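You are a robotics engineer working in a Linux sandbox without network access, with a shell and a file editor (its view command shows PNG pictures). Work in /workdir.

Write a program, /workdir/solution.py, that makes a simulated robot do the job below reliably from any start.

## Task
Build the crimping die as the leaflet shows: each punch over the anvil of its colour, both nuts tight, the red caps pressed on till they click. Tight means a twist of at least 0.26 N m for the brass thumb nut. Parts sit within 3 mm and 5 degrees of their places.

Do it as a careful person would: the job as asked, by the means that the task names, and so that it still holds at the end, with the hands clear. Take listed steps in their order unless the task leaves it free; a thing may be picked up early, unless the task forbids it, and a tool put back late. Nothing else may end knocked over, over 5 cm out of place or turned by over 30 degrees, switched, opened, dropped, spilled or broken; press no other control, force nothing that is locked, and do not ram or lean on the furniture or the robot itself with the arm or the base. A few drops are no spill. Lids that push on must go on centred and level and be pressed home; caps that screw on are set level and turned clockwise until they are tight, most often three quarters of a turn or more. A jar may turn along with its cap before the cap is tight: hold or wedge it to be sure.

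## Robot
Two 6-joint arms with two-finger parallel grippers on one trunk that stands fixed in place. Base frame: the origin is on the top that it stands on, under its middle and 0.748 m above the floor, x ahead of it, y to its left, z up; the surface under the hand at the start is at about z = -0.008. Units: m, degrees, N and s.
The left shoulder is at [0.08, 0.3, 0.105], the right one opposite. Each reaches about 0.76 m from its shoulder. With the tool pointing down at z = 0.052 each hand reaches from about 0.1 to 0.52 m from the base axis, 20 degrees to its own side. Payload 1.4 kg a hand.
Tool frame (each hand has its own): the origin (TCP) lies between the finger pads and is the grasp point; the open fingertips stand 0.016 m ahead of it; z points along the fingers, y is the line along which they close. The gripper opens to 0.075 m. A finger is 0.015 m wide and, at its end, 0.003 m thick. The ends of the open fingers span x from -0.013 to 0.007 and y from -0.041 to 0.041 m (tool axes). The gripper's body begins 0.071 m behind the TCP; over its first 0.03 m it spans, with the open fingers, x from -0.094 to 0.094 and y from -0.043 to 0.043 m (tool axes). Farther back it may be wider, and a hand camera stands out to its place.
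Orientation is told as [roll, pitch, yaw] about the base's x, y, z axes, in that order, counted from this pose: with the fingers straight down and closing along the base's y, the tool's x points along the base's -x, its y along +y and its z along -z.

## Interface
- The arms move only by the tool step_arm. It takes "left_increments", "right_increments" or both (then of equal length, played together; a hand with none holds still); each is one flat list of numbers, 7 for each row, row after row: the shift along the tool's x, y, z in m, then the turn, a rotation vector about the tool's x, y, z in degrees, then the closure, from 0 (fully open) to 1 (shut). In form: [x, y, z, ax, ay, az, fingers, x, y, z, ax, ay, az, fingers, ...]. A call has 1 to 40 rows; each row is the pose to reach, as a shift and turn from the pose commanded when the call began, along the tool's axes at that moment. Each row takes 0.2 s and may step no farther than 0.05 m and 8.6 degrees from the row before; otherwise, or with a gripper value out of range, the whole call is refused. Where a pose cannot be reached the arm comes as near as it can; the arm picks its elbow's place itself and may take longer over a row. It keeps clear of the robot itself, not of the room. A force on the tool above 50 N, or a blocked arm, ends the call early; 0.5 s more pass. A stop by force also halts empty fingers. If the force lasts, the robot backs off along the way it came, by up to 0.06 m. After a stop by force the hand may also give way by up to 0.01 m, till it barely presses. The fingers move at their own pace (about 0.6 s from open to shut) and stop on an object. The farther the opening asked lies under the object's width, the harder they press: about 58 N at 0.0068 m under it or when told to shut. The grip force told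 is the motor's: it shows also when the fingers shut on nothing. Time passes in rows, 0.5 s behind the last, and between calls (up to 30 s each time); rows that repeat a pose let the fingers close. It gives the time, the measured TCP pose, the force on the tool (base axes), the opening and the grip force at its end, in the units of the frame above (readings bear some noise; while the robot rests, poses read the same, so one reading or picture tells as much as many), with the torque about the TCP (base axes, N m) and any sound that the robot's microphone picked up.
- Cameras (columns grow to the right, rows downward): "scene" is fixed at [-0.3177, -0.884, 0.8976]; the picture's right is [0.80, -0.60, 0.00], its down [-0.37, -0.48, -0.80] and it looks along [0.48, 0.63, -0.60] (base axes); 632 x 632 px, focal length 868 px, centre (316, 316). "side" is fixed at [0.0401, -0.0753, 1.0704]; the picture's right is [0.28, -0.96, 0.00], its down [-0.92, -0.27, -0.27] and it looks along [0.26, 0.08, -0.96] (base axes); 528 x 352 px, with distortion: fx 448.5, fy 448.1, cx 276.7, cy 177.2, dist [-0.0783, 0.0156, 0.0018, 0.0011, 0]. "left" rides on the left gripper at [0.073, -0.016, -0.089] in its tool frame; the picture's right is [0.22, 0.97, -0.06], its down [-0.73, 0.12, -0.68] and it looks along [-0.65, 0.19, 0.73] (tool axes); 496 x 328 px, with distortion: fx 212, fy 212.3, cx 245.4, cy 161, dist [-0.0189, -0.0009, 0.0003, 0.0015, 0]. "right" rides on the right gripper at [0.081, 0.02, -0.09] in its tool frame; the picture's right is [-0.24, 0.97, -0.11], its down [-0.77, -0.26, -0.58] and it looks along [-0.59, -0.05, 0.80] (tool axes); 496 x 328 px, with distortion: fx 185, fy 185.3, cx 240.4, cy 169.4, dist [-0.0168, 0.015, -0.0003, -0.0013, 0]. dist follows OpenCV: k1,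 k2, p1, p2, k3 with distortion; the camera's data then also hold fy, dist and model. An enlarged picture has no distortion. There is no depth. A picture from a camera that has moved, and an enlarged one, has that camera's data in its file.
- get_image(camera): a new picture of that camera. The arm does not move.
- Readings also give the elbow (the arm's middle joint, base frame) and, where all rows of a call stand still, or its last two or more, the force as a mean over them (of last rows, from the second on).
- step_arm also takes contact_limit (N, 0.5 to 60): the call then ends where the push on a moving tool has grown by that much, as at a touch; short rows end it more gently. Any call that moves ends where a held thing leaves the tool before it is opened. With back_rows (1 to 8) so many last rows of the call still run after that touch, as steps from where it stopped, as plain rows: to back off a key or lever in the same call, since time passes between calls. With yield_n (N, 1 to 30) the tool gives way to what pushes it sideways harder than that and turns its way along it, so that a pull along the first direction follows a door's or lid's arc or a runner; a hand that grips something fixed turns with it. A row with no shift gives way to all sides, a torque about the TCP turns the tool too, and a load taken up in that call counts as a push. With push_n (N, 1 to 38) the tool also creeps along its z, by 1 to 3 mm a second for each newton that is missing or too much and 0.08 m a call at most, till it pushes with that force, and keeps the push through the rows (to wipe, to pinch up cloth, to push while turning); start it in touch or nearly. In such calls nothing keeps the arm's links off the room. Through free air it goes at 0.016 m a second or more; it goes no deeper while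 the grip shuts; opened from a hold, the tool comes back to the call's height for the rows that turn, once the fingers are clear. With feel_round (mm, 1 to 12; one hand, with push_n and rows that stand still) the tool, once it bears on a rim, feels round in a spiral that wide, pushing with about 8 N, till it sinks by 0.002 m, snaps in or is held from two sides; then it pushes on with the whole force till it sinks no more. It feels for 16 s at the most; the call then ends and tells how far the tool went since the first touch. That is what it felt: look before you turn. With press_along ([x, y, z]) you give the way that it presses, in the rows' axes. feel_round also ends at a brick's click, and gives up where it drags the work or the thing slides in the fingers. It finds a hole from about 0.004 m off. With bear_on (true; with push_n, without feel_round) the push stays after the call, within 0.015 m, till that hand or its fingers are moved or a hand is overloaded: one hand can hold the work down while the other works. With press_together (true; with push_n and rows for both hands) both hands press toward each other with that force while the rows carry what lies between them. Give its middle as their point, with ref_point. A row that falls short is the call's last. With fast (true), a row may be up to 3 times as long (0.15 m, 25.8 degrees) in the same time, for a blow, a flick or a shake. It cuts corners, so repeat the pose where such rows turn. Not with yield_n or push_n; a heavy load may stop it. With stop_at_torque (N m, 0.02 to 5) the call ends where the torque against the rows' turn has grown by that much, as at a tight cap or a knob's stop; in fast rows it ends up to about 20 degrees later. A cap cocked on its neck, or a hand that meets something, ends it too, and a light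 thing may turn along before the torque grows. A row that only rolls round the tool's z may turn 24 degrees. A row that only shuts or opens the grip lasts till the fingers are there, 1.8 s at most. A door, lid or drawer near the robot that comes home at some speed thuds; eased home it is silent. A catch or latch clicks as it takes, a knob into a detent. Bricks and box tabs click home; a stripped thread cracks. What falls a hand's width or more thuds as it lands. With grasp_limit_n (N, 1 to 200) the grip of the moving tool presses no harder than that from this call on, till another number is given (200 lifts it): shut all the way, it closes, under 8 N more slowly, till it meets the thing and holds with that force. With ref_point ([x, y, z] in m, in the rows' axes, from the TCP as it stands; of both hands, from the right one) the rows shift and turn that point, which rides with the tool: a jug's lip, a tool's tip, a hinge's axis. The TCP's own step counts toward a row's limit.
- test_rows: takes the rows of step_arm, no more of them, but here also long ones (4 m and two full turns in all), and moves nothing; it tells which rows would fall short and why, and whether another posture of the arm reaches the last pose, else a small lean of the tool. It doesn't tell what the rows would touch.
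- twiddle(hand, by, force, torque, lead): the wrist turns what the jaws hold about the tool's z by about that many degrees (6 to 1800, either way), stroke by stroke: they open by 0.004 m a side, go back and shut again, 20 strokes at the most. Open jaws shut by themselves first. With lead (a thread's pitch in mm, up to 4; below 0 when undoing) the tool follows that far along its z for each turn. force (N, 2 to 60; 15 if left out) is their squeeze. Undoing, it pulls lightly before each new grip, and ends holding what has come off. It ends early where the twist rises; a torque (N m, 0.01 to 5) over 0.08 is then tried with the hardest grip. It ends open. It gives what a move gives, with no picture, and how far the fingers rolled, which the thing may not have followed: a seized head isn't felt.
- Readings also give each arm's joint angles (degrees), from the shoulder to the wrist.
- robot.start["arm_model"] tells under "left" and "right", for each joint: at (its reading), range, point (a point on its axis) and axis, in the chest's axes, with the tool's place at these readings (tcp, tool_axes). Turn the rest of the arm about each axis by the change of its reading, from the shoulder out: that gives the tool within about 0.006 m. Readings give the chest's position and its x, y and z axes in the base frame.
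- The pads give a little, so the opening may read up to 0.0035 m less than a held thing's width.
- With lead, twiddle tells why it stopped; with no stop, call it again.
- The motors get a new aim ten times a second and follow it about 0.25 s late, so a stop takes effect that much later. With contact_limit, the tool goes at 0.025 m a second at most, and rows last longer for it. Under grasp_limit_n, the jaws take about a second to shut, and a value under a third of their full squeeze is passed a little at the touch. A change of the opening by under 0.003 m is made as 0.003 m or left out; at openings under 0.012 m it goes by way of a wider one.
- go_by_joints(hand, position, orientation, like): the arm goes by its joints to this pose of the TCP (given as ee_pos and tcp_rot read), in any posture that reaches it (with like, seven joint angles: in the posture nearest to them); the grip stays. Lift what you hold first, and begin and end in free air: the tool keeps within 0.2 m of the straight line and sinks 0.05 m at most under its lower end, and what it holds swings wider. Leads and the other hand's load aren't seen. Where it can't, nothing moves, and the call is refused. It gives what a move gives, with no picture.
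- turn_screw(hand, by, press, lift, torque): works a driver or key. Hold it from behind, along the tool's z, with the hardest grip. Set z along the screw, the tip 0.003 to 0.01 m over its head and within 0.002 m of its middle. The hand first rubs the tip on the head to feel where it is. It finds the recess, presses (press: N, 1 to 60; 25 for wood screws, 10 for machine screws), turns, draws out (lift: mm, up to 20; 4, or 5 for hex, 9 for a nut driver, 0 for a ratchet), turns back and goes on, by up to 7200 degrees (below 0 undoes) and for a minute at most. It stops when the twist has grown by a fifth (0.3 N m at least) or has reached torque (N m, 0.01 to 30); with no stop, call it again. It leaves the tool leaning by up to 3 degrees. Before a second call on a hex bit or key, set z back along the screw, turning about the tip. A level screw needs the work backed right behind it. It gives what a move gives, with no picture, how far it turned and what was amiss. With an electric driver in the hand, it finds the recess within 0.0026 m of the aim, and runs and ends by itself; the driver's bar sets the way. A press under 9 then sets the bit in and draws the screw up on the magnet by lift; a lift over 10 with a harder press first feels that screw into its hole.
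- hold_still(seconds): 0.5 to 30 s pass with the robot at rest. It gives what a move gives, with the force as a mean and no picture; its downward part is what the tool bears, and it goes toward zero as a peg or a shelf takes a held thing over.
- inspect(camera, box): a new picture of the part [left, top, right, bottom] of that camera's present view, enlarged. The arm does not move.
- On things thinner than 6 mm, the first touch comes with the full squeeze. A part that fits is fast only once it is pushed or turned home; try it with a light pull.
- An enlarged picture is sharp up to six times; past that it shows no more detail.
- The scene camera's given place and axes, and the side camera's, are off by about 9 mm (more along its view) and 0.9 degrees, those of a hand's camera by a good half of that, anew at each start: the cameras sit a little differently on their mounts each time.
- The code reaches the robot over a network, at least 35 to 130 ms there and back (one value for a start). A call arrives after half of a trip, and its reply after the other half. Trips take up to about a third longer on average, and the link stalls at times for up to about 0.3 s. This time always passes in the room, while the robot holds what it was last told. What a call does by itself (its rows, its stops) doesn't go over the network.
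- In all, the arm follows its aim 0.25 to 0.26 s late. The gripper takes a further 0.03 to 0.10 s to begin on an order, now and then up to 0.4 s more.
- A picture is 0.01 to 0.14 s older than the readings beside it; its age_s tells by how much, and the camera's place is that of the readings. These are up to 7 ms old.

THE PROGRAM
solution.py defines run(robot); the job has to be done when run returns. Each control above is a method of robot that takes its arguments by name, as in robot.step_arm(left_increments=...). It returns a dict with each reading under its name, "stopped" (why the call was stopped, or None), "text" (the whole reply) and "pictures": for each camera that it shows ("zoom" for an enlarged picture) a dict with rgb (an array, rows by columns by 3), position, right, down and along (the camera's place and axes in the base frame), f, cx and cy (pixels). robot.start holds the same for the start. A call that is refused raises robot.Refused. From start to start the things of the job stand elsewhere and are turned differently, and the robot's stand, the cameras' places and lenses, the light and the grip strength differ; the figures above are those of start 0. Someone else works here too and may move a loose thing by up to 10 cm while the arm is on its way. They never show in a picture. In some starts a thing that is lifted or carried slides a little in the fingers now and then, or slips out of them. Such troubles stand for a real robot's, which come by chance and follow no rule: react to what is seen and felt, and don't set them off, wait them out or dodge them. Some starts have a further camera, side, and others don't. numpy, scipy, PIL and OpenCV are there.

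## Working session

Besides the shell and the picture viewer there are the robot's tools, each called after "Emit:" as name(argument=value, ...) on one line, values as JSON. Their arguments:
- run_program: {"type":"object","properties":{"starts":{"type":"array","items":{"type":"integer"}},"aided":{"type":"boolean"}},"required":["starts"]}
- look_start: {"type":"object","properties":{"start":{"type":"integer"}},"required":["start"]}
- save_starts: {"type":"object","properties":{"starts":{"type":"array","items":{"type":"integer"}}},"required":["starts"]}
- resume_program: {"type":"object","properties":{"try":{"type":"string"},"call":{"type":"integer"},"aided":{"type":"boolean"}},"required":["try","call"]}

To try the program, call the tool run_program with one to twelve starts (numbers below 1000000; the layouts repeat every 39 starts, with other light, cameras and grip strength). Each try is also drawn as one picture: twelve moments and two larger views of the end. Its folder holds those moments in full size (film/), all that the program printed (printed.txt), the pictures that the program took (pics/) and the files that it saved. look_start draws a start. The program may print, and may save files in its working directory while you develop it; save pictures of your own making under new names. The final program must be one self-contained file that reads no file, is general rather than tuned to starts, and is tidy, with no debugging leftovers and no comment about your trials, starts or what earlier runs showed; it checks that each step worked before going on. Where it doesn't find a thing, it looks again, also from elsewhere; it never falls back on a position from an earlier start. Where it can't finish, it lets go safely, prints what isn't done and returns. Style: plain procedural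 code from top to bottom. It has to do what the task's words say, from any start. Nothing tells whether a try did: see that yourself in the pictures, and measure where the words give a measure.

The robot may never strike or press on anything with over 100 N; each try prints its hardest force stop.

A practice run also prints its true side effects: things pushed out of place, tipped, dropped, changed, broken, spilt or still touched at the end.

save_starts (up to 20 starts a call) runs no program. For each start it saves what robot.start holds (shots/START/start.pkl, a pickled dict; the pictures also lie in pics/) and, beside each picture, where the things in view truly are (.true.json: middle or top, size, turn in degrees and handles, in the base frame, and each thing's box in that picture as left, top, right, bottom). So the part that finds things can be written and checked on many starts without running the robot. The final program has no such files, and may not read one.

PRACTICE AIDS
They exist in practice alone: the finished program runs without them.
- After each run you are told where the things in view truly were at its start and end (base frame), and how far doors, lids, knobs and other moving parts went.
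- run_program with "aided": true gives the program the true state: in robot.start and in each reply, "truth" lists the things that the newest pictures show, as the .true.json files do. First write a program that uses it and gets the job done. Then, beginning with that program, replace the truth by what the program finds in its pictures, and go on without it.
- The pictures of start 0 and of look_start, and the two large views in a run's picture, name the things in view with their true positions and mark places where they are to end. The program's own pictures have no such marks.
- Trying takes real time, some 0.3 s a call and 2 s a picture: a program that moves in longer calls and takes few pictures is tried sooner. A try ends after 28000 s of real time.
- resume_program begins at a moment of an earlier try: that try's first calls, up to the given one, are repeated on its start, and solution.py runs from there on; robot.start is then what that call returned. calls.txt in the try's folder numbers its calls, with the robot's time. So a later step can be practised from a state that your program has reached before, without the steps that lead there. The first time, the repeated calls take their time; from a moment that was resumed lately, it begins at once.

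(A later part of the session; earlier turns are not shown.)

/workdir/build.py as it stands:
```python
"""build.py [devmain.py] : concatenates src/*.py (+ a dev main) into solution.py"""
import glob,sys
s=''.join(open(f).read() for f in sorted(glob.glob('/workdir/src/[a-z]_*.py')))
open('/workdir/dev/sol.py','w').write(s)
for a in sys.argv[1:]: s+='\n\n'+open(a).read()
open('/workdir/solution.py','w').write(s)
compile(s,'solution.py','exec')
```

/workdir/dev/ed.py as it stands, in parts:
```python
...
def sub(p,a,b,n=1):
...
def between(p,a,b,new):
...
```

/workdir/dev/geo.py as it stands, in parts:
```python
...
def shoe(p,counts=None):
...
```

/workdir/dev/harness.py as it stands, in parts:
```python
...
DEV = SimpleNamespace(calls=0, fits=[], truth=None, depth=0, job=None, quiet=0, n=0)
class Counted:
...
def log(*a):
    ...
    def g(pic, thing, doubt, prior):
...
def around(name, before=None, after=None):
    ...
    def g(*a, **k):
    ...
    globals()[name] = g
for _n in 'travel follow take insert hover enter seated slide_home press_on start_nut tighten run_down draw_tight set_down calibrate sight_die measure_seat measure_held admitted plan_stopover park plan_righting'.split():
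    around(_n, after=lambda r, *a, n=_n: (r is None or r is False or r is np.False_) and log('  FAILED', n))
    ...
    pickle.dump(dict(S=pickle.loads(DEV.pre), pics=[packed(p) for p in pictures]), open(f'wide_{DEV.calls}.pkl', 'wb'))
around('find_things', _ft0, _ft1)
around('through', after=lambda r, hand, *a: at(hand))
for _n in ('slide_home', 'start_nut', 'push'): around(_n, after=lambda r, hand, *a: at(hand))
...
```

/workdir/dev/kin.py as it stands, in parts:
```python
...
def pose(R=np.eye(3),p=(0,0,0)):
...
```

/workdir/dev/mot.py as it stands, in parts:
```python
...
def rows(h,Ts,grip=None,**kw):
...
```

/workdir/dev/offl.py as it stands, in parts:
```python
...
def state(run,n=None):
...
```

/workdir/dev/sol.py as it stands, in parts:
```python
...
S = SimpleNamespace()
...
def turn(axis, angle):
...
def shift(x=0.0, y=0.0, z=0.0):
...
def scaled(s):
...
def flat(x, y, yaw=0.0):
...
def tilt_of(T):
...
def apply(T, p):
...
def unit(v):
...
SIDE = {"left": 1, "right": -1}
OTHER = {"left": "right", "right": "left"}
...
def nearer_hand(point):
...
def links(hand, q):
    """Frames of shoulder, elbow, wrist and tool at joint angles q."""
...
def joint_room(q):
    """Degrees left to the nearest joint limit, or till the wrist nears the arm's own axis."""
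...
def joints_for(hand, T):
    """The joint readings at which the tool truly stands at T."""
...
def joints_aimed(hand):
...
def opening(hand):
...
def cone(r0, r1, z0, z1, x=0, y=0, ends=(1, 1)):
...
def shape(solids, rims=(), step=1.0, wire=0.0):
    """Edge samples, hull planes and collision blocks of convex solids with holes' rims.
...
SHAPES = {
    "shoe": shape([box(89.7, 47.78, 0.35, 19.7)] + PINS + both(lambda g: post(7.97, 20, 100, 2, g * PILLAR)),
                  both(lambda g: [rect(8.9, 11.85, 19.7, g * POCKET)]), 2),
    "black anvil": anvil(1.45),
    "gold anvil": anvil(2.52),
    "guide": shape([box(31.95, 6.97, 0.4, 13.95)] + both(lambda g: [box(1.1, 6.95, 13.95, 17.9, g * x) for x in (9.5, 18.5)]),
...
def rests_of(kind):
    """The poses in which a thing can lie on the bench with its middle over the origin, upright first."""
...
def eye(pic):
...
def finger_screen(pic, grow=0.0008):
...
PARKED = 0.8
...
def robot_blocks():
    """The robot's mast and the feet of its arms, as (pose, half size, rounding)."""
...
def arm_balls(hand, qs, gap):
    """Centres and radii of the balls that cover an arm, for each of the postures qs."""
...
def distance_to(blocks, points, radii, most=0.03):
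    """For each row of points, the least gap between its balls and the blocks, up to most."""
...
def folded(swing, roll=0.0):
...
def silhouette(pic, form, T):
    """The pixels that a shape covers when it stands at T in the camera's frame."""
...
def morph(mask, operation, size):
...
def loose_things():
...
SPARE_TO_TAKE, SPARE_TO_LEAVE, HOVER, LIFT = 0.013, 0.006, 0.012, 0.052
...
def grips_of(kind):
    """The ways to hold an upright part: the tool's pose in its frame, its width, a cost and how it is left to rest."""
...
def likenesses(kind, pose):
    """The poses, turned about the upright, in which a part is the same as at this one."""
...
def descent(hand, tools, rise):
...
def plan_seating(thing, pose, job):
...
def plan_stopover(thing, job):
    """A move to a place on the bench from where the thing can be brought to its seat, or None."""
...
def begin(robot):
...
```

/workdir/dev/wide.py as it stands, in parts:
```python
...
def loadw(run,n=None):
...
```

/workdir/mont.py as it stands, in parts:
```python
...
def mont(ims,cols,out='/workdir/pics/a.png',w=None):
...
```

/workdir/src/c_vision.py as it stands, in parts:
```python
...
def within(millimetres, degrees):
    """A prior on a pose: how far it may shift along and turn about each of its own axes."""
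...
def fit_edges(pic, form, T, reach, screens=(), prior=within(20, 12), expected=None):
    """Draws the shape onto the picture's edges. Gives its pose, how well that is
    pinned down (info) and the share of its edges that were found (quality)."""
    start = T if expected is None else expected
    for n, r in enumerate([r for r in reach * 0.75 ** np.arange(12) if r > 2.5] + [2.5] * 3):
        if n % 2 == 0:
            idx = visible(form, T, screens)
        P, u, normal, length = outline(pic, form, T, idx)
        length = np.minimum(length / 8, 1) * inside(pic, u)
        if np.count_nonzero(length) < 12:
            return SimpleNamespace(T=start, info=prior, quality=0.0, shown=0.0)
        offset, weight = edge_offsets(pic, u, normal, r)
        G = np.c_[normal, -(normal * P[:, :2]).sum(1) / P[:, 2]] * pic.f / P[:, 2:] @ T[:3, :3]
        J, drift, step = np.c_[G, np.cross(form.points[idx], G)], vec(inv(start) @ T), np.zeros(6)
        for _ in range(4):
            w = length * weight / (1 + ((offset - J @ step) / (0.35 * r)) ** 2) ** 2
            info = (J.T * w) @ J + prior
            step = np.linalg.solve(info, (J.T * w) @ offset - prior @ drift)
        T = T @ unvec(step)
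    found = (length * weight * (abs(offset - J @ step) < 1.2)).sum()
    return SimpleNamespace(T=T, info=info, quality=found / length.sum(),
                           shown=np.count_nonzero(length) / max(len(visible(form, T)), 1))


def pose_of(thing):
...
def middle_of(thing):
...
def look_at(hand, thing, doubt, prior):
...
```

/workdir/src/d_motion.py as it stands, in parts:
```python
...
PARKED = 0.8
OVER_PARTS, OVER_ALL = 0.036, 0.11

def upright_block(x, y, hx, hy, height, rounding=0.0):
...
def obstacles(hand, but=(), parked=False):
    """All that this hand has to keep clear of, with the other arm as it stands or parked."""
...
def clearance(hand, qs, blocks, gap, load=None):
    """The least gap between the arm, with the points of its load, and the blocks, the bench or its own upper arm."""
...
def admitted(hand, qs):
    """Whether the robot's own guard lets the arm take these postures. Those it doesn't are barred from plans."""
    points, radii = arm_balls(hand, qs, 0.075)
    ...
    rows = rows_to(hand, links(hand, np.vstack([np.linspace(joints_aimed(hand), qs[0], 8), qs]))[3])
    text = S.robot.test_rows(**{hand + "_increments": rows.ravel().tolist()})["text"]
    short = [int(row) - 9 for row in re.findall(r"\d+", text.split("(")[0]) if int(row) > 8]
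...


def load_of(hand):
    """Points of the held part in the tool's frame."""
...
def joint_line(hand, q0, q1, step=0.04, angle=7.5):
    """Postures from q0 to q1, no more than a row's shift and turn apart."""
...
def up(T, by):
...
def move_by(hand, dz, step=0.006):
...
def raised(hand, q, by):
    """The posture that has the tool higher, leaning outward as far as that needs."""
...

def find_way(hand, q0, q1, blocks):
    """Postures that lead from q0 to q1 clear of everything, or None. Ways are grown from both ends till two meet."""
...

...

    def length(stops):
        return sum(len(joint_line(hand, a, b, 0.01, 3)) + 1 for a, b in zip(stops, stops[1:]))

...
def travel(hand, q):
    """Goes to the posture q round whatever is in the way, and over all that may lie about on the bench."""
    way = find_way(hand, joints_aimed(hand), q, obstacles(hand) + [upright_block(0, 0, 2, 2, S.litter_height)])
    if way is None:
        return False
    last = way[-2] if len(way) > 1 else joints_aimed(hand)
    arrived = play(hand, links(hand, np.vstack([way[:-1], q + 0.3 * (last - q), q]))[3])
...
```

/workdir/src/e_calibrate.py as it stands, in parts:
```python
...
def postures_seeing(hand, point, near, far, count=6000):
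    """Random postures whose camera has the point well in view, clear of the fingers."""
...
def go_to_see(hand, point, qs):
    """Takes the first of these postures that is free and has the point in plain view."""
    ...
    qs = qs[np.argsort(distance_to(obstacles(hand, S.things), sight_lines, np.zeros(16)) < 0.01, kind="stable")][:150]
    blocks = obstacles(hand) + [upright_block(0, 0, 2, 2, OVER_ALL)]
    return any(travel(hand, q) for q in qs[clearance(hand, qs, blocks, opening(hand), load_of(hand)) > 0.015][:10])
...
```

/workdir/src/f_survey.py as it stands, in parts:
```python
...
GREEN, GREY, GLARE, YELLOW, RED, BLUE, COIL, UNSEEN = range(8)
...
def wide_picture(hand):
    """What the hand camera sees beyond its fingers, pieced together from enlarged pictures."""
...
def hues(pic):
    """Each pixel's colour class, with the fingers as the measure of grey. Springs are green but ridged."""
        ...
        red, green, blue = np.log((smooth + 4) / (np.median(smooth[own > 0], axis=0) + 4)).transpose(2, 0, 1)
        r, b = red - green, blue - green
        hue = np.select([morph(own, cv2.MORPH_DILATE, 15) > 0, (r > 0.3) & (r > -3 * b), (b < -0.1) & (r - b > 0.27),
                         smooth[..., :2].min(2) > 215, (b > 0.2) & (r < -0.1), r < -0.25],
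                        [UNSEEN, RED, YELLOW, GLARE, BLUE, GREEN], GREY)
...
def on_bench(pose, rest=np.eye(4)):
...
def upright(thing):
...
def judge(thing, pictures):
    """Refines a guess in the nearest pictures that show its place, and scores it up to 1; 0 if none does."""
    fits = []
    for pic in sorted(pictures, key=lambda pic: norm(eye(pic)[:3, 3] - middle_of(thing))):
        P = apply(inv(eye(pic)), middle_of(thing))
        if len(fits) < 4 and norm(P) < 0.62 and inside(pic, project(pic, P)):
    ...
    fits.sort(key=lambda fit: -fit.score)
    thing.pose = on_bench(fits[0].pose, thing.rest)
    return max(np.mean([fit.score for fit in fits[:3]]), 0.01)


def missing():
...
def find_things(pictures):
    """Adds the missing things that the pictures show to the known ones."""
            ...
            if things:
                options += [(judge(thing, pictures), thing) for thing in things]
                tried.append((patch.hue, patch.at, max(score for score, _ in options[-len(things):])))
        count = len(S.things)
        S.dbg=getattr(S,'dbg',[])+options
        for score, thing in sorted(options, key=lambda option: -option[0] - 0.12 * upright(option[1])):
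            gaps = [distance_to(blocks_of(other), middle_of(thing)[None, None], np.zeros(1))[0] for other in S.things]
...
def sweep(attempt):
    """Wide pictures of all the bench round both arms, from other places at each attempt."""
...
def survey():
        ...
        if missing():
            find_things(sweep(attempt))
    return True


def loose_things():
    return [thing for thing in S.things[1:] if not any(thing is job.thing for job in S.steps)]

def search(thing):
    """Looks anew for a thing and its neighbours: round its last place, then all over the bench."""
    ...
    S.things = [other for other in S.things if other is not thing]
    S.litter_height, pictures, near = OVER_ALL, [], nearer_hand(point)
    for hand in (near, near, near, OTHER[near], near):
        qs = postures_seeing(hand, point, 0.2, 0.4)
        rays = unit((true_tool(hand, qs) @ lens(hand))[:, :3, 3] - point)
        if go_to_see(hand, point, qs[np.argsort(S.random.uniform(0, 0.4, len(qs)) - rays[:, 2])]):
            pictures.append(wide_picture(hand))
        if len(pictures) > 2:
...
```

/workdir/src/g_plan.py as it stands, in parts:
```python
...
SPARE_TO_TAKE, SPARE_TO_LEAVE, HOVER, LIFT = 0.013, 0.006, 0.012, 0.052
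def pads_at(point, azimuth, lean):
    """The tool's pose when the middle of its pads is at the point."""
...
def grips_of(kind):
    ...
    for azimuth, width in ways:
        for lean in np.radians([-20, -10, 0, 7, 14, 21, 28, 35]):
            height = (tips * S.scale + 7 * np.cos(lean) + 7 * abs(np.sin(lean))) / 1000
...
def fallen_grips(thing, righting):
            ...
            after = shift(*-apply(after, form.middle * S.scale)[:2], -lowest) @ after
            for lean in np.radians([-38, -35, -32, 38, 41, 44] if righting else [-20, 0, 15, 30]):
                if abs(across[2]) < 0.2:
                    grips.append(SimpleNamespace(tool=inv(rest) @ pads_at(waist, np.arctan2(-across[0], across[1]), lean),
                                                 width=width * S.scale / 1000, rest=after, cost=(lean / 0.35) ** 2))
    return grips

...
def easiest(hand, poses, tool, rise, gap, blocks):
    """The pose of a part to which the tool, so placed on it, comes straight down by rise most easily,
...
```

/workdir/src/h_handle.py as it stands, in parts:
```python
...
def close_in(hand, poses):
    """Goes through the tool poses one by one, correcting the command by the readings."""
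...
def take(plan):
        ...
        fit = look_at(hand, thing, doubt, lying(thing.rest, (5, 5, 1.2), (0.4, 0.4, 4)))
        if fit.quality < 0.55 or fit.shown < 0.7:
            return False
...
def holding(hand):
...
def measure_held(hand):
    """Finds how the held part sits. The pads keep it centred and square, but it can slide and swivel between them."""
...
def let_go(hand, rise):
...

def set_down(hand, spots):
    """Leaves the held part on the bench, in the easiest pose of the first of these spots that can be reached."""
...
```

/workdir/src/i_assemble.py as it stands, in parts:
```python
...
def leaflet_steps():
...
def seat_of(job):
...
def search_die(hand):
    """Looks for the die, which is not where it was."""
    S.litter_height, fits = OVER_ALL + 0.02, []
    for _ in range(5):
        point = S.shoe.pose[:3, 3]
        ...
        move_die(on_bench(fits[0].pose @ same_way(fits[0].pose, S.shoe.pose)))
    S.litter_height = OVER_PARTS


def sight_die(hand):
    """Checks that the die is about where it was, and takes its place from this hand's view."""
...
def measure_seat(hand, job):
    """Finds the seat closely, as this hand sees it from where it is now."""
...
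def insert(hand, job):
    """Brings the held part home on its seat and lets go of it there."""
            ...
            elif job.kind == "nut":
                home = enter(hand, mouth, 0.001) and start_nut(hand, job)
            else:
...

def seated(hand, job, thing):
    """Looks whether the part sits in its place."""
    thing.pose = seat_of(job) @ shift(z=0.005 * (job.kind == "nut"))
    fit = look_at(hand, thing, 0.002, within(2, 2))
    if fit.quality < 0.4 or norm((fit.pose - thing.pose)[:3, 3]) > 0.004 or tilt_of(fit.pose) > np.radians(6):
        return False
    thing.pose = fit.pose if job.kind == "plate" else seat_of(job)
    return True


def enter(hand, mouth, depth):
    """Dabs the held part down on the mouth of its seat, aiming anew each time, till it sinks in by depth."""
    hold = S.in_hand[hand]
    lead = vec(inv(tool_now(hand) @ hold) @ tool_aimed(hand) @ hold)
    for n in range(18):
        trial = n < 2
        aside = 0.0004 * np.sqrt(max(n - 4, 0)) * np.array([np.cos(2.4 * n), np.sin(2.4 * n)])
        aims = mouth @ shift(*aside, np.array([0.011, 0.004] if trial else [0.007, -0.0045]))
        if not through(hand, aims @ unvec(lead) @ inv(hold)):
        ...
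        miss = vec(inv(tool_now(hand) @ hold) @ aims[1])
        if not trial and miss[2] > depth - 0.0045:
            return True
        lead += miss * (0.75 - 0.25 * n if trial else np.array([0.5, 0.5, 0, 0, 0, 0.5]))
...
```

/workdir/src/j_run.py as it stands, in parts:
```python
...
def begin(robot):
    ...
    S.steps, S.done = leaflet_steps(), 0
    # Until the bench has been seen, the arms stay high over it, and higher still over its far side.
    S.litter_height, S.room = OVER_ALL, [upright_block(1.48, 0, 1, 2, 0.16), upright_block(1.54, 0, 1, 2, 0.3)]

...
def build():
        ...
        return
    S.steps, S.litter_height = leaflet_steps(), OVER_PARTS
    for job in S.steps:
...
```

View /workdir/pics/a.png

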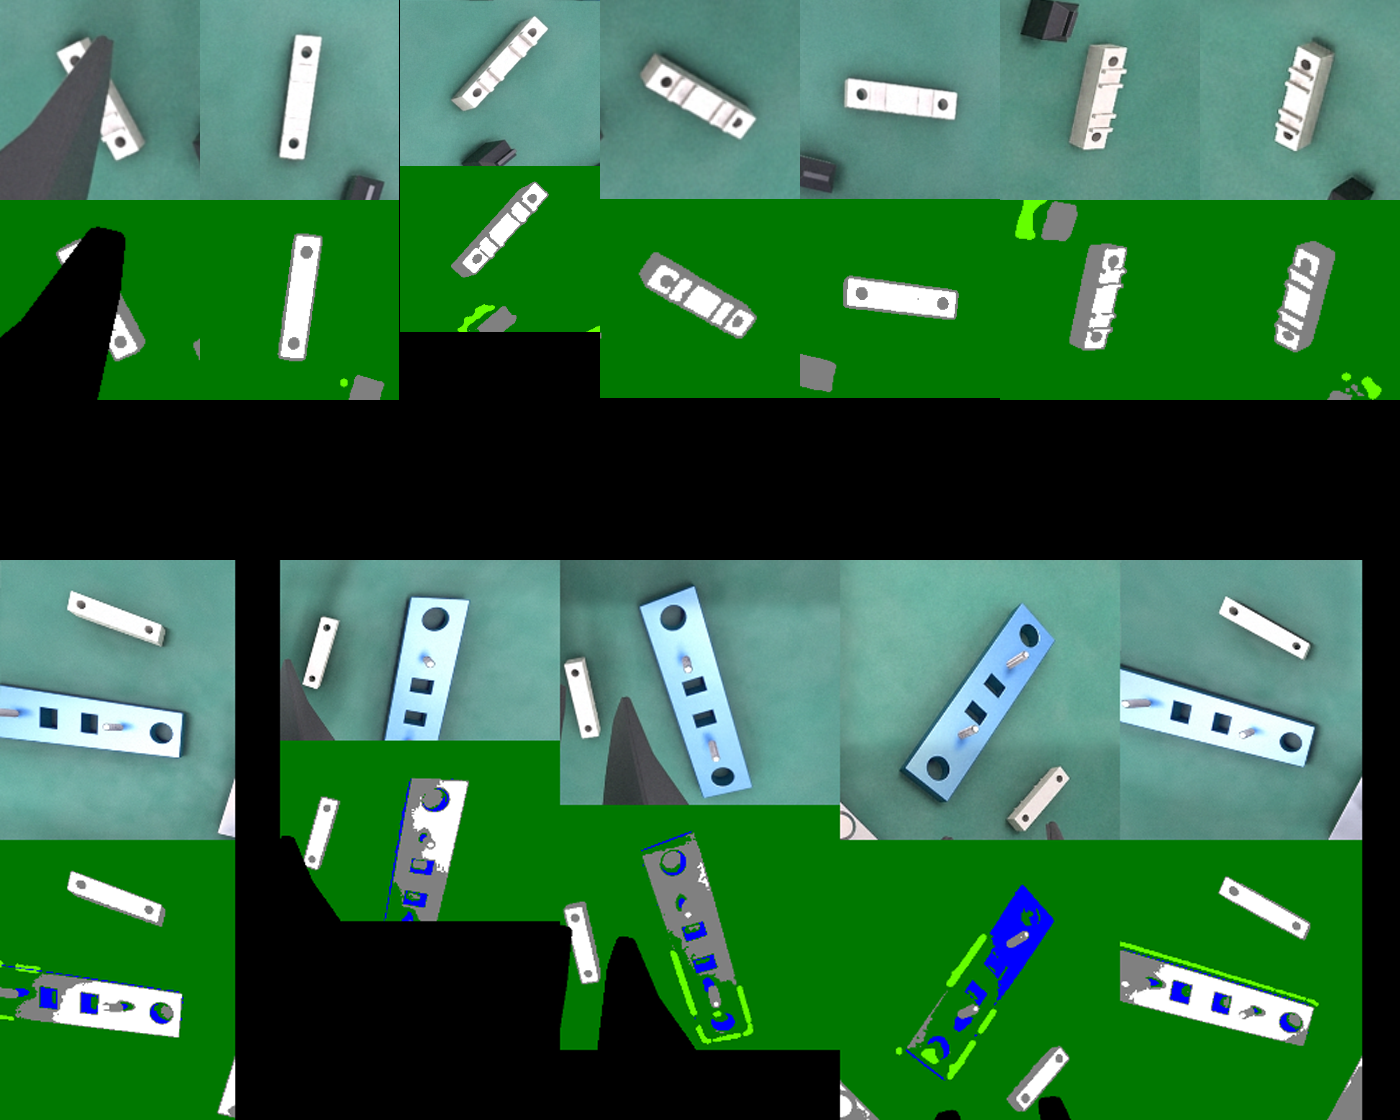

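```bash
cd /workdir; cat > /tmp/v.py <<'E'
import sys;sys.path[:0]=['/workdir/dev']
from wide import *
for run,n in [('033_start13',378)]+[(r.split('/')[-1],None) for r in sorted(glob.glob('runs/033*'))+['runs/032_start%d'%k for k in (1,2,9,11)]]:
    ck=min(int(f.split('_')[-1][:-4]) for f in glob.glob(f'/workdir/runs/{run}/ck_*.pkl'))
    pics=loadw(run,n);state(run,ck);acc={'plate':[],'bench':[],'shoe':[],'black anvil':[]}
    for pic in pics:
        smooth = cv2.GaussianBlur(pic.rgb.astype(np.float32), (0, 0), 1)
        own = silhouette(pic, *finger_screen(pic)[:2])
        L=np.log((smooth + 4) / (np.median(smooth[own > 0], axis=0) + 4));rb=L[...,::2]-L[...,1:2]
        for k in ('plate','shoe','black anvil'):
            t=[t for t in S.things if t.kind==k][0];T=inv(eye(pic))@t.pose@scaled(S.scale)
            if T[2,3]>.15 and norm(T[:3,3])<.5:
                s=silhouette(pic,SHAPES[k],T);m=(morph(s,cv2.MORPH_ERODE,13)>0)&(morph(own,cv2.MORPH_DILATE,15)==0);acc[k].append(rb[m])
                if k=='plate': acc['bench'].append(rb[(morph(s,cv2.MORPH_DILATE,61)>morph(s,cv2.MORPH_DILATE,21))&(rb[...,0]<-.2)])
        pic.maps={}
    print(run[-7:],*[f"{k[-5:]} r{np.percentile(np.vstack(v)[:,0],[10,50,90])} b{np.percentile(np.vstack(v)[:,1],[10,50,95])}" for k,v in acc.items() if v and len(np.vstack(v)) and k in('plate','bench')])
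E
python3 /tmp/v.py; cat dev/cover.py; ls shots/17 shots/17/pics; head -c 500 shots/17/pics/000_scene.true.json
```

```text
start13 plate r[-0.38 -0.18 -0.06] b[-0.07 -0.01  0.3 ] bench r[-0.47 -0.4  -0.35] b[-0.12 -0.1  -0.08]
_start0 plate r[-0.63 -0.39 -0.21] b[0.07 0.33 0.43] bench r[-0.55 -0.47 -0.39] b[-0.24 -0.21 -0.16]
start10 plate r[-0.64 -0.29 -0.12] b[0.03 0.21 0.37] bench r[-0.6  -0.46 -0.4 ] b[-0.21 -0.17 -0.12]
start12 plate r[-0.75 -0.42 -0.31] b[0.24 0.47 0.52] bench r[-0.88 -0.77 -0.66] b[-0.4  -0.37 -0.32]
start13 plate r[-0.48 -0.32 -0.18] b[0.01 0.16 0.34] bench r[-0.48 -0.42 -0.37] b[-0.13 -0.11 -0.09]
start17 plate r[-0.54 -0.31 -0.13] b[0.05 0.25 0.46] bench r[-0.73 -0.65 -0.56] b[-0.26 -0.24 -0.19]
_start5 plate r[-0.42 -0.36 -0.3 ] b[0.19 0.41 0.45] bench r[-0.53 -0.46 -0.4 ] b[-0.18 -0.16 -0.12]
_start6 plate r[-0.75 -0.44 -0.36] b[0.18 0.31 0.45] bench r[-0.61 -0.53 -0.47] b[-0.43 -0.39 -0.34]
_start7 plate r[-0.53 -0.35 -0.29] b[0.16 0.37 0.46] bench r[-0.55 -0.47 -0.41] b[-0.35 -0.31 -0.24]
_start1 plate r[-0.63 -0.31 -0.23] b[0.1  0.26 0.46] bench r[-0.85 -0.73 -0.62] b[-0.42 -0.37 -0.29]
_start2 plate r[-0.51 -0.45 -0.34] b[0.24 0.46 0.55] bench r[-0.62 -0.57 -0.51] b[-0.03 -0.01  0.01]
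_start9 plate r[-0.55 -0.43 -0.36] b[0.11 0.41 0.47] bench r[-0.68 -0.59 -0.5 ] b[-0.24 -0.21 -0.14]
start11 plate r[-1.2  -0.45 -0.36] b[0.24 0.38 0.46] bench r[-0.65 -0.57 -0.5 ] b[-0.    0.02  0.03]
import glob,pickle,sys
sys.path.insert(0,'/workdir')
exec(''.join(open(f).read() for f in sorted(glob.glob('/workdir/src/[a-e]_*.py'))))
from mont import mont
st=pickle.load(open('/workdir/shots/1/start.pkl','rb'));S.reading=st;S.errors={h:np.zeros(17) for h in SIDE}
S.bracket={h:inv(read_tool(h))@camera_pose(st['pictures'][h]) for h in SIDE}
print(np.degrees(joints_now('left')),st['left_joint angles'])
X,Y=np.meshgrid(np.arange(.7,-.3,-.004),np.arange(.9,-.9,-.004),indexing='ij');P=np.stack([X,Y,X*0+.01],-1).reshape(-1,3)
cnt=np.zeros(len(P))
for h in SIDE:
  for sg,sw in ((1,np.arange(-62,130,31)),(-1,np.arange(-47,130,31))):
    for a in sw:
        q=np.radians([a*SIDE[h],0,82,85,-sg*SIDE[h]*14,sg*SIDE[h]*112])
        T=true_tool(h,q);C=T@lens(h);c=apply(inv(C),P);u=c[:,:2]/c[:,2:]*225
        ok=(c[:,2]>0)&(abs(u[:,0])<238)&(u[:,1]>-154)&(u[:,1]<50)&(norm(c,axis=1)<.55)
        ok[ok]&=~hidden(fingers(75).hulls,lens(h)[:3,3],apply(inv(T),P[ok]),.002);cnt+=ok
        if h=='left': print(sg,a,T[:3,3].round(2),C[:3,3].round(2),C[:3,2].round(2),clearance(h,q[None],robot_blocks(),.075).round(3))
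im=cv2.applyColorMap((np.minimum(cnt,6)*42).astype(np.uint8).reshape(X.shape),cv2.COLORMAP_JET)
for y in (.3,-.3):
    for r in (.09,.55): cv2.circle(im,(int((.9-y)/.004),160),int(r/.004),(255,255,255))
cv2.imwrite('/workdir/pics/a.png',im)
shots/17:
pics
start.pkl

shots/17/pics:
000_left.json
000_left.png
000_left.true.json
000_right.json
000_right.png
000_right.true.json
000_scene.json
000_scene.png
000_scene.true.json
000_side.json
000_side.png
000_side.true.json
{"time_s": 0.0, "things": [{"name": "die shoe", "centre": [0.004, -0.468, 0.043], "size": [0.177, 0.095, 0.099], "yaw": 9.0, "tilt": 0, "foot_top_z": [-0.007, 0.092], "box": [352, 269, 453, 351]}, {"name": "black anvil", "centre": [0.282, 0.045, 0.009], "size": [0.016, 0.022, 0.032], "yaw": 77.0, "tilt": 0, "foot_top_z": [-0.007, 0.025], "box": [108, 398, 124, 416]}, {"name": "black punch", "centre": [0.402, -0.273, 0.014], "size": [0.016, 0.022, 0.04], "yaw": -173.0, "tilt": 0, "foot_top_z": [-
```

```bash
cd /workdir; cat > /tmp/e.py <<'E'
import sys;sys.path.insert(0,'/workdir/dev')
from ed import *
p='src/f_survey.py'
sub(p,'''        r, b = red - green, blue - green
''','''        r, b = red - green, blue - green
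        bluer = (r < -0.25) & (b > max(np.percentile(np.r_[b[r < -0.25], 0], 25) + 0.12, 0))
''')
sub(p,"(b > 0.2) & (r < -0.1), r < -0.25]","(b > 0.2) & (r < -0.1) | bluer, r < -0.25]")
sub(p,'''    """Refines a guess in the nearest pictures that show its place, and scores it up to 1; 0 if none does."""
    fits = []
''','''    """Refines a guess in the nearest pictures that show its place, and scores it up to 1; 0 if none does.
    Its evidence grows with the length of the edges that it explains."""
    fits, thing.evidence = [], 0.0
''')
sub(p,'''    thing.pose = on_bench(fits[0].pose, thing.rest)
''','''    thing.pose = on_bench(fits[0].pose, thing.rest)
    thing.evidence = np.mean([(fit.quality - 0.45) * fit.length for fit in fits[:3]])
''')
sub(p,'''                options += [(judge(thing, pictures), thing) for thing in things]
                tried.append((patch.hue, patch.at, max(score for score, _ in options[-len(things):])))
''','''                judged = sorted(((judge(thing, pictures), thing) for thing in things), key=lambda option: option[1].evidence)
                options += {thing.kind: (score, thing) for score, thing in judged}.values()
                tried.append((patch.hue, patch.at, max(score for score, _ in judged)))
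                S.dbg=getattr(S,'dbg',[])+judged
''')
sub(p,"        S.dbg=getattr(S,'dbg',[])+options\n","")
sub(p,'''            find_things(sweep(attempt))
    return True
''','''            find_things(sweep(attempt))
    for thing in S.things[1:]:
        if not upright(thing) and thing.kind != "block":
            search(thing)
    return True
''')
sub(p,'''    S.litter_height, pictures, near = OVER_ALL, [], nearer_hand(point)
''','''    pictures, near = [], nearer_hand(point)
''')
sub(p,'''        if go_to_see(hand, point, qs[np.argsort(S.random.uniform(0, 0.4, len(qs)) - rays[:, 2])]):
''','''        if go_to_see(hand, point, qs[np.argsort(S.random.uniform(0, 0.2, len(qs)) + abs(rays[:, 2] - 0.85))]):
''')
sub(p,"    S.litter_height = OVER_PARTS\n","")
p='src/c_vision.py'
sub(p,"quality=found / length.sum(),\n","quality=found / length.sum(), length=length @ P[:, 2] / pic.f,\n")
p='src/d_motion.py'
sub(p,"OVER_PARTS, OVER_ALL = 0.036, 0.11","OVER_PARTS, OVER_ALL = 0.05, 0.135")
sub(p,'''    text = S.robot.test_rows''','''    for before, row in zip(rows, rows[1:]):
        if norm(row[3:6] - before[3:6]) > 180:
            row[3:6] -= 360 * unit(row[3:6])
    text = S.robot.test_rows''')
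between(p,'def find_way','    def length','''def find_way(hand, q0, q1, height):
    """Postures that lead from q0 to q1 clear of everything, or None. Ways are grown from both ends till two meet.
    As things may have been moved, they rise steeply from their ends and stay above height."""
    gap, load = max(opening(hand), 0.075 * (1 - S.closure[hand])), load_of(hand)
    ends, blocks, slab = np.array([q0, q1]), obstacles(hand), [(shift(z=height - 1), np.array([2, 2, 1.0]), 0.0)]
    room_at_ends, over_at_ends = (clearance(hand, ends, these, gap, load) for these in (blocks, slab))
    places = links(hand, ends)[3][:, :2, 3]

    def free(a, b):
        fine = joint_line(hand, a, b, 0.01, 3)
        room = np.minimum(0.014, (room_at_ends + 0.04 * norm(fine[:, None] - ends, axis=2)).min(1) - 0.001)
        aside = norm(links(hand, fine)[3][:, None, :2, 3] - places, axis=2)
        over = np.minimum(0, (over_at_ends + aside).min(1) - 0.025)
        return all((clearance(hand, fine[part], these, gap, load) >= wanted[part]).all()
                   for these, wanted, part in ((slab, over, np.s_[::-3]), (blocks, room, np.s_[::-6]), (blocks, room, np.s_[:])))

''')
sub(p,'''    way = find_way(hand, joints_aimed(hand), q, obstacles(hand) + [upright_block(0, 0, 2, 2, S.litter_height)])
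    if way is None:
        return False
''','''    for height in (OVER_ALL, OVER_PARTS):
        way = find_way(hand, joints_aimed(hand), q, height)
        if way is not None:
            break
    else:
        return False
''')
sub('src/e_calibrate.py',"upright_block(0, 0, 2, 2, OVER_ALL)","upright_block(0, 0, 2, 2, OVER_ALL - 0.025)")
p='src/g_plan.py'
sub(p,'''            for lean in np.radians([-38, -35, -32, 38, 41, 44] if righting else [-20, 0, 15, 30]):
                if abs(across[2]) < 0.2:
                    grips.append(SimpleNamespace(tool=inv(rest) @ pads_at(waist, np.arctan2(-across[0], across[1]), lean),
                                                 width=width * S.scale / 1000, rest=after, cost=(lean / 0.35) ** 2))
''','''            if abs(across[2]) > 0.2 or apply(after, form.middle)[2] > 0.028:
                continue
            for lean in np.radians([-38, -35, -32, 38, 41, 44] if righting else [-20, 0, 15, 30]):
                grips.append(SimpleNamespace(tool=inv(rest) @ pads_at(waist, np.arctan2(-across[0], across[1]), lean),
                                             width=width * S.scale / 1000, rest=after, cost=(lean / 0.35) ** 2))
''')
p='src/h_handle.py'
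sub(p,"if fit.quality < 0.55 or fit.shown < 0.7:","if fit.quality < 0.45 or fit.shown < 0.7:")
between(p,'def set_down',None,'''def looks_bare(hand, point):
    """Whether the bench round a point is bare, as far as the fingers and the held part let it be seen."""
    pic, thing = wide_picture(hand), S.held[hand]
    own = silhouette(pic, SHAPES[thing.kind], inv(eye(pic)) @ pose_of(thing) @ scaled(S.scale))
    spot = silhouette(pic, shape([cone(25, 25, 0, 1)], step=50), inv(eye(pic)) @ shift(*point[:2]))
    seen = hues(pic)[spot > morph(own, cv2.MORPH_DILATE, 15)]
    return np.isin(seen, (GREEN, COIL)).sum() >= 0.85 * (seen != UNSEEN).sum()


def set_down(hand, spots):
    """Leaves the held part on the bench, in the easiest pose of the first of these spots that is free."""
    thing, blocks = S.held[hand], obstacles(hand)
    for spot in spots:
        goal, cost = easiest(hand, spot, inv(S.in_hand[hand]), LIFT, opening(hand) + SPARE_TO_LEAVE, blocks)
        if cost == np.inf or not holding(hand):
            continue
        q = joints_for(hand, up(goal, LIFT) @ inv(S.in_hand[hand]))
        if travel(hand, raised(hand, q, OVER_ALL - LIFT)) and looks_bare(hand, goal[:3, 3]) and travel(hand, q):
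            measure_held(hand)
            close_in(hand, up(goal, np.array([0.012, 0.004])) @ inv(S.in_hand[hand]))
            move_by(hand, -0.007, 0.003)
            let_go(hand, LIFT + 0.003)
            thing.rest = S.grip[hand].rest
            thing.pose = on_bench(thing.pose, thing.rest)
            return True
    return False
''')
p='src/i_assemble.py'
sub(p,"    S.litter_height, fits = OVER_ALL + 0.02, []\n","    fits = []\n")
sub(p,"    S.litter_height = OVER_PARTS\n","")
sub(p,"enter(hand, mouth, 0.001) and start_nut","enter(hand, mouth, 0.0018) and start_nut")
sub(p,'''        if not trial and miss[2] > depth - 0.0045:
''','''        centred = n > 5 and norm(miss[:2] - aside) < 0.0006
        if not trial and miss[2] + 0.0045 > depth * (0.35 if centred else 1):
''')
between(p,'def seated','def enter','''def seated(hand, job, thing):
    """Looks whether the part sits in its place; if it doesn't seem to, again from elsewhere."""
    top = np.array([0, 0, SHAPES[job.kind].size[2]])
    for again in (False, True, True):
        point = apply(seat_of(job), top)
        if again and not (go_to_see(hand, point, postures_seeing(hand, point, 0.17, 0.3))
                          and sight_die(hand) and measure_seat(hand, job)):
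            search_die(hand)
            continue
        thing.pose = seat_of(job) @ shift(z=0.005 * (job.kind == "nut"))
        fit = look_at(hand, thing, 0.002, within(2, 2))
        if fit.quality > 0.4 and norm(apply(fit.pose - thing.pose, top)) < 0.004 and tilt_of(fit.pose) < np.radians(6):
            thing.pose = fit.pose if job.kind == "plate" else seat_of(job)
            return True
    return False


''')
p='src/j_run.py'
sub(p,'''    # Until the bench has been seen, the arms stay high over it, and higher still over its far side.
    S.litter_height, S.room = OVER_ALL, [''','''    # Until the bench has been seen, the arms stay high over its far side.
    S.room = [''')
sub(p,"S.steps, S.litter_height = leaflet_steps(), OVER_PARTS","S.steps = leaflet_steps()")
p='dev/harness.py'
sub(p,"park plan_righting'","park plan_righting find_way looks_bare'")
sub(p,"around('find_things', _ft0, _ft1)","around('find_things', _ft0, _ft1)\naround('judge', lambda *a: setattr(DEV, 'quiet', DEV.quiet + 1), lambda *a: setattr(DEV, 'quiet', DEV.quiet - 1))")
E
python3 /tmp/e.py; python3 build.py dev/harness.py; grep -n litter src/*.py
cat > dev/rests.py <<'E'
import sys;sys.path[:0]=['/workdir/dev']
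from wide import *
for a in sys.argv[1:]:
    pics=loadw(*a.split(':'));n=len(S.things);S.dbg=[];find_things(pics);out=[]
    for t in S.things[n:]:
        riv=[u for s,u in S.dbg if u.kind==t.kind and norm(middle_of(u)-middle_of(t))<.025 and abs(u.rest[2,2]-t.rest[2,2])>.3]
        u=max(riv,key=lambda u:u.evidence,default=None)
        if t.kind!='block' and (not upright(t) or u and u.evidence>.75*t.evidence): out.append(text(t)+(' vs %s e%.2f'%(text(u).split(',')[1],u.evidence/t.evidence) if u else ''))
    print(a,missing(),out,flush=True)
E
(python3 dev/rests.py 033_start{13,0,5,6,7,10} 033_start0:624 033_start0:753 031_start7:273 > /tmp/o1 2>&1 &  python3 dev/rests.py 033_start{12,17} 032_start{1,2,9,11} 033_start13:361 033_start13:608 033_start13:651 > /tmp/o2 2>&1; wait); cat /tmp/o1 /tmp/o2
```

```text
033_start13 [] ['guide(420,132)0.83 vs 132 tilt 179)0.98 e0.85']
033_start0 [] ['guide(306,185)0.88 vs 184 tilt 179)0.94 e0.78']
033_start5 [] []
033_start6 [] ['guide(172,581)0.76 vs 581 tilt 179)0.86 e0.87']
033_start7 [] []
033_start10 [] []
033_start0:624 [] ['nut(195,70 tilt 179)0.90 vs 70)0.60 e0.24']
033_start0:753 [] ['nut(194,69 tilt 179)0.84 vs 69)0.51 e0.20']
031_start7:273 [] ['black anvil(104,40 tilt 89)0.81 vs 44)0.54 e0.29']
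033_start12 [] []
033_start17 [] []
032_start1 [] []
032_start2 [] []
032_start9 [] []
032_start11 [] ['guide(249,-144)0.83 vs -143 tilt 179)0.91 e0.81']
033_start13:361 [] ['guide(381,99 tilt 179)0.96 vs 99)0.61 e0.49']
033_start13:608 [] ['guide(222,94 tilt 89)0.75']
033_start13:651 [] []
```

```bash
cd /workdir; sed -i 's/(fit.quality - 0.45) \* fit.length/(fit.quality - 0.4) * fit.length/' src/f_survey.py; python3 build.py dev/harness.py; cat > dev/dry.py <<'E'
import sys,time,json;sys.path[:0]=['/workdir/dev']
from offl import *
import sol
sol.admitted=lambda *a:True
NAMES={'die shoe':'shoe','white terminal guide':'guide','stop collar':'collar','green die spring':'spring','blue punch plate':'plate','clamp bridge':'bridge','brass thumb nut':'nut','red pillar cap':'cap','wooden punch block':'block'}
def layout(n):
    st=pickle.load(open(f'/workdir/shots/{n}/start.pkl','rb'));begin(SimpleNamespace(start=st));T={}
    for f in glob.glob(f'/workdir/shots/{n}/pics/*.true.json'):
        for t in json.load(open(f))['things']: T[t['name'],tuple(t.get('centre',()))]=t
    S.things=[S.shoe];S.room=[]
    for (name,c),t in T.items():
        k=NAMES.get(name,name)
        if k=='leaflet':
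            half=max(t['size'][:2])/2;yaw=np.radians((t['yaw']+180)%180-90);pose=flat(*c[:2],yaw)@shift(-.8*half*.588)
            S.room=[(pose @ turn(1, np.radians(-54)) @ shift(0.8 * half, 0, -0.1), np.array([.8*half,half+.008,.1]), 0.0),(pose @ shift(0.66), np.array([0.5, 2, 2]), 0.0)];LP=pose
        if k not in SHAPES: continue
        pose=flat(*c[:2],np.radians(t['yaw']))
        if t['tilt']>5 and k!='block': print('TILT',n,k,t['tilt'])
        if k=='shoe': S.shoe.pose=pose;S.scale=t['size'][2]/.1
        else:
            rest=rests_of('block')[2] if k=='block' and c[2]>.025 else np.eye(4)
            S.things.append(SimpleNamespace(kind=k,rest=rest,pose=pose@rest))
    sp=np.mgrid[0.1:0.55:0.02, -0.55:0.56:0.02, 0:1].reshape(3, -1).T
    S.spots=sp[distance_to(S.room+robot_blocks(),sp[:,None],np.zeros(1),.06)>.04];S.steps=leaflet_steps()
    for h in SIDE: S.aim[h]=links(h,folded(SIDE[h]*PARKED))[3]
def go(hand,q,out,what):
    S.aim[OTHER[hand]]=links(OTHER[hand],folded(-SIDE[hand]*PARKED))[3]
    w=find_way(hand,joints_aimed(hand),q,OVER_ALL)
    if w is None: out.append(what+(' LOW' if find_way(hand,joints_aimed(hand),q,OVER_PARTS) is not None else ' NOWAY'))
    else: rows.append(len(w))
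    S.aim[hand]=links(hand,q)[3]
if __name__=='__main__':
  for n in sys.argv[1:]:
    layout(n);out=[];t0=time.time();rows=[]
    for job in S.steps:
        for _ in range(2):
            loose=[t for t in loose_things() if t.kind==job.kind]
            if not loose:
                out.append('('+job.kind+' unseen)');t=SimpleNamespace(kind=job.kind,rest=np.eye(4));S.things.append(t);break
            direct=min(filter(None,[plan_seating(t,t.pose,job) for t in loose]),key=lambda p:p.cost,default=None)
            p=direct or plan_stopover(loose[0],job);t=p.thing if p else loose[0]
            if not p: out.append('NONE %s(%d,%d)'%(job.kind,*t.pose[:2,3]*1000));break
            if p.cost>7 or not direct: out.append('%s%s c%.0f'%('' if direct else 'via ',job.kind,p.cost))
            S.closure[p.hand]=1-(p.grip.width+.013)/.075;S.reading[p.hand+'_width']=p.grip.width+.007
            go(p.hand,joints_for(p.hand,up(p.start@p.grip.tool,LIFT)),out,'to '+job.kind)
            S.held[p.hand],S.in_hand[p.hand]=t,inv(p.grip.tool)
            go(p.hand,joints_for(p.hand,up(p.goal@p.grip.tool,job.rise if direct else LIFT)),out,'with '+job.kind)
            S.held[p.hand]=None;t.pose=p.goal
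            if direct: break
        job.thing=t;t.pose=seat_of(job)
    print(n,'%.0fs rows %d'%(time.time()-t0,np.mean(rows)),', '.join(out),flush=True)
E
(python3 dev/dry.py $(seq 0 13) > /tmp/o1 2>&1 &  python3 dev/dry.py $(seq 14 26) > /tmp/o2 2>&1; wait); cat /tmp/o1 /tmp/o2
```

```text
0 9s rows 16 
1 8s rows 15 via bridge c1
2 6s rows 14 
3 7s rows 16 
4 6s rows 13 
5 14s rows 15 (guide unseen), NONE spring(144,273)
6 6s rows 16 
7 6s rows 15 via bridge c2, (nut unseen)
8 7s rows 14 
9 7s rows 16 via spring c0
10 4s rows 13 
11 5s rows 16 
12 8s rows 15 bridge c8
13 6s rows 15 
14 6s rows 15 
15 6s rows 15 
16 8s rows 16 
17 7s rows 25 via gold anvil c4
18 5s rows 16 
19 7s rows 15 via bridge c2
20 5s rows 16 (black punch unseen)
21 6s rows 13 
22 7s rows 14 
23 6s rows 15 
24 6s rows 16 
25 6s rows 13 
26 7s rows 16 
```

```bash
cd /workdir; cat > dev/zones.py <<'E'
import sys;sys.path[:0]=['/workdir/dev']
from dry import *
pts=[]
for n in range(27):
    layout(n);pts+=[(t.kind,*t.pose[:2,3]) for t in S.things]
layout(1);S.things=[];S.room=[];S.scale=1
xs,ys=np.arange(.62,-.12,-.01),np.arange(.7,-.005,-.01);ims=[]
for kind,yaws in (('collar',[0]),('black anvil',[0,.8]),('bridge',[0,.8,1.6,2.4])):
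    M=np.zeros((len(xs),len(ys)));G=sorted(grips_of(kind),key=lambda g:g.cost);B={h:obstacles(h,parked=True) for h in SIDE}
    for i,x in enumerate(xs):
        for j,y in enumerate(ys):
            M[i,j]=np.mean([any(easiest(h,likenesses(kind,flat(x,y,a)),g.tool,LIFT,g.width+SPARE_TO_TAKE,B[h])[1]<np.inf for h in SIDE for g in G) for a in yaws])
    im=cv2.resize(cv2.cvtColor((60+195*M).astype(np.uint8),cv2.COLOR_GRAY2BGR),None,fx=7,fy=7,interpolation=cv2.INTER_NEAREST)
    for k,x,y in pts: cv2.circle(im,(int((.705-abs(y))*700),int((.625-x)*700)),2,(0,0,255) if k=='shoe' else (0,160,0) if k in('bridge','plate') else (255,0,0),-1)
    ims.append(im)
mont(ims,3,w=497)
E
timeout 570 python3 dev/zones.py
```

```text
(no output)
```

View /workdir/pics/a.png

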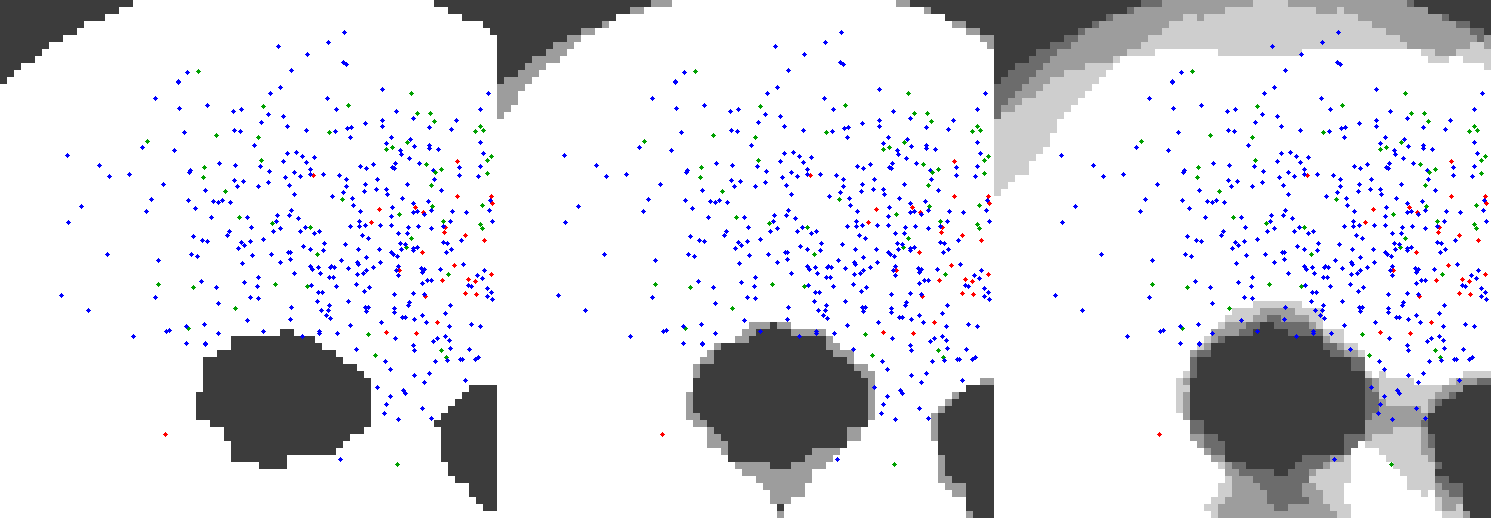

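```bash
cd /workdir; sed -i 's/\[-20, -10, 0, 7, 14, 21, 28, 35\]/[-36, -28, -20, -10, 0, 7, 14, 21, 28, 35, 43]/' src/g_plan.py; python3 build.py dev/harness.py; cat > /tmp/z.py <<'E'
import sys;sys.path[:0]=['/workdir/dev']
from dry import *
near=[]
for n in range(27):
    layout(n);near+=[(n,t.kind,*(t.pose[:2,3]*1000).round().astype(int).tolist()) for t in S.things if norm([t.pose[0,3]-.06,abs(t.pose[1,3])-.3])<.115]
print(near)
layout(1);S.things=[];S.room=[];S.scale=1
for kind,yaws in (('collar',[0]),('black anvil',[0,.4,.8,1.2]),('black punch',[0,.8]),('guide',[0,.8,1.6,2.4]),('bridge',[0,.8,1.6,2.4])):
    G=sorted(grips_of(kind),key=lambda g:g.cost);B={h:obstacles(h,parked=True) for h in SIDE};out=[]
    for y in (.24,.27,.3,.33,.36):
        out.append([next(int(x*1000) for x in np.arange(.11,.25,.005) if any(easiest(h,likenesses(kind,flat(x,y,a)),g.tool,LIFT,g.width+SPARE_TO_TAKE,B[h])[1]<np.inf for h in SIDE for g in G)) for a in yaws])
    print(kind,out)
E
python3 /tmp/z.py
```

```text
[(2, 'collar', 152, 328), (3, 'cap', 151, -248), (5, 'spring', 144, 273), (16, 'spring', 148, 248), (21, 'cap', 168, -290)]
collar [[120], [140], [145], [140], [130]]
black anvil [[130, 130, 130, 130], [150, 145, 150, 155], [160, 150, 150, 155], [150, 160, 145, 145], [140, 155, 145, 130]]
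black punch [[125, 130], [145, 150], [160, 150], [145, 145], [130, 135]]
guide [[120, 135, 130, 130], [150, 145, 150, 145], [170, 145, 165, 160], [170, 145, 155, 145], [155, 145, 145, 140]]
bridge [[125, 140, 150, 135], [150, 150, 165, 145], [170, 150, 165, 170], [170, 145, 155, 165], [155, 140, 150, 150]]
```

```bash
cd /workdir; cat > /tmp/z.py <<'E'
import sys;sys.path[:0]=['/workdir/dev']
from dry import *
layout(1);S.things=[];S.room=[];S.scale=1
for kind,x,y,a in (('black anvil',.142,.3,0),('black anvil',.142,.28,.8),('spring',.14,.29,0),('guide',.145,.31,1.6)):
  for h in SIDE:
    B=obstacles(h,parked=True);R=[]
    for g in grips_of(kind):
        for P in likenesses(kind,flat(x,y,a)):
            qs=descent(h,(P@g.tool)[None],LIFT)[:,0];room=joint_room(qs).min()
            if room>-6:
                gap=min(.075,g.width+.013);c=clearance(h,qs,B,gap).min();pts,r=arm_balls(h,qs,gap)
                per=[distance_to([b],pts[:,:-3],r[:-3]).min() for b in B];k=int(np.argmin(per))
                ball=int(np.argmin([distance_to([B[k]],pts[:,i:i+1],r[i:i+1]).min() for i in range(len(r)-3)]))
                R.append((min(room,c*1000),'room %.1f gap %.1f blk %d(%.1f) ball %d r%.0f'%(room,c*1000,k,per[k]*1000,ball-len(r),r[ball]*1000),np.degrees(qs[0]).round()))
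    for r in sorted(R,key=lambda r:-r[0])[:2]: print(kind,h,*r[1:])
print([(j['range']) for j in S.reading['arm_model']['left']['joints']] if 'joints' in S.reading['arm_model']['left'] else S.reading['arm_model']['left'].keys())
E
python3 /tmp/z.py; grep -h -A3 "JOB spring(1[3-5]" runs/033_start5/log.txt | cut -c1-140;  grep -h "JOB collar(1[3-6]" runs/032_start2/log.txt | cut -c1-140
```

```text
black anvil left room 7.8 gap -13.8 blk 5(-13.8) ball -120 r0 [ 59.  -0. 148.  65. -17.  26.]
black anvil left room 7.8 gap -13.8 blk 5(-13.8) ball -122 r0 [-59.  -0. 148.  65.  17. -26.]
black anvil right room 21.4 gap -32.0 blk 5(-32.0) ball -42 r15 [81. 49. 65. 22.  6.  7.]
black anvil left room 7.0 gap -3.9 blk 5(-3.9) ball -280 r0 [ 24.   7. 140.  67. -13.  18.]
black anvil left room 8.5 gap -4.4 blk 5(-4.4) ball -280 r0 [ 22.  -2. 143.  65. -11.  21.]
black anvil right room -0.4 gap 0.5 blk 5(0.5) ball -310 r0 [  69.   59.   53.   51.   33. -118.]
black anvil right room 15.9 gap -68.1 blk 22(-68.1) ball -9 r43 [ 88.  51.  60.  33. -27. -33.]
spring left room 5.3 gap -5.0 blk 5(-5.0) ball -296 r0 [ 17.  10. 136.  69.  -8.  11.]
spring left room 4.8 gap -5.0 blk 5(-2.0) ball -308 r0 [  7.  11. 135.  70.  -5.   7.]
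spring right room -2.1 gap -5.3 blk 5(-5.3) ball -298 r0 [  70.   60.   49.   52.   32. -120.]
spring right room 5.8 gap -28.4 blk 22(-28.4) ball -52 r0 [76. 54. 53. 37. 28. 35.]
guide left room 10.3 gap -6.3 blk 4(-6.3) ball -32 r15 [ 61.   3. 147.  62. -17.  25.]
guide left room 10.9 gap -10.6 blk 5(-10.6) ball -88 r0 [ 58.  -7. 149.  61. -15.  30.]
guide right room 16.5 gap -29.7 blk 5(-29.7) ball -42 r15 [80. 53. 60. 24.  8.  8.]
dict_keys(['at', 'range', 'point', 'axis', 'slides', 'tcp', 'tool_axes'])
416 JOB spring(142,275,7) left cost 3.2 width 27.6 lean 20 [  4.  -5. 141.  65.  -8.  15.]
418   fit#54 spring q 0.69 shown 1.00 [-0.86 -1.61 -0.96 -0.39 -0.01  0.04]
420   fit#55 spring q 0.74 shown 1.00 [ 0.03  0.34 -0.93 -0.5   0.1  -0.52]
426   fit#56 spring held q 0.72 shown 0.78 [-0.2  -0.15  2.08  0.34  0.06  0.06]
353 JOB collar(159,321,145) left cost 3.0 width 24.7 lean 20 [ 40.  -6. 144.  63.  -5.  26.]
```

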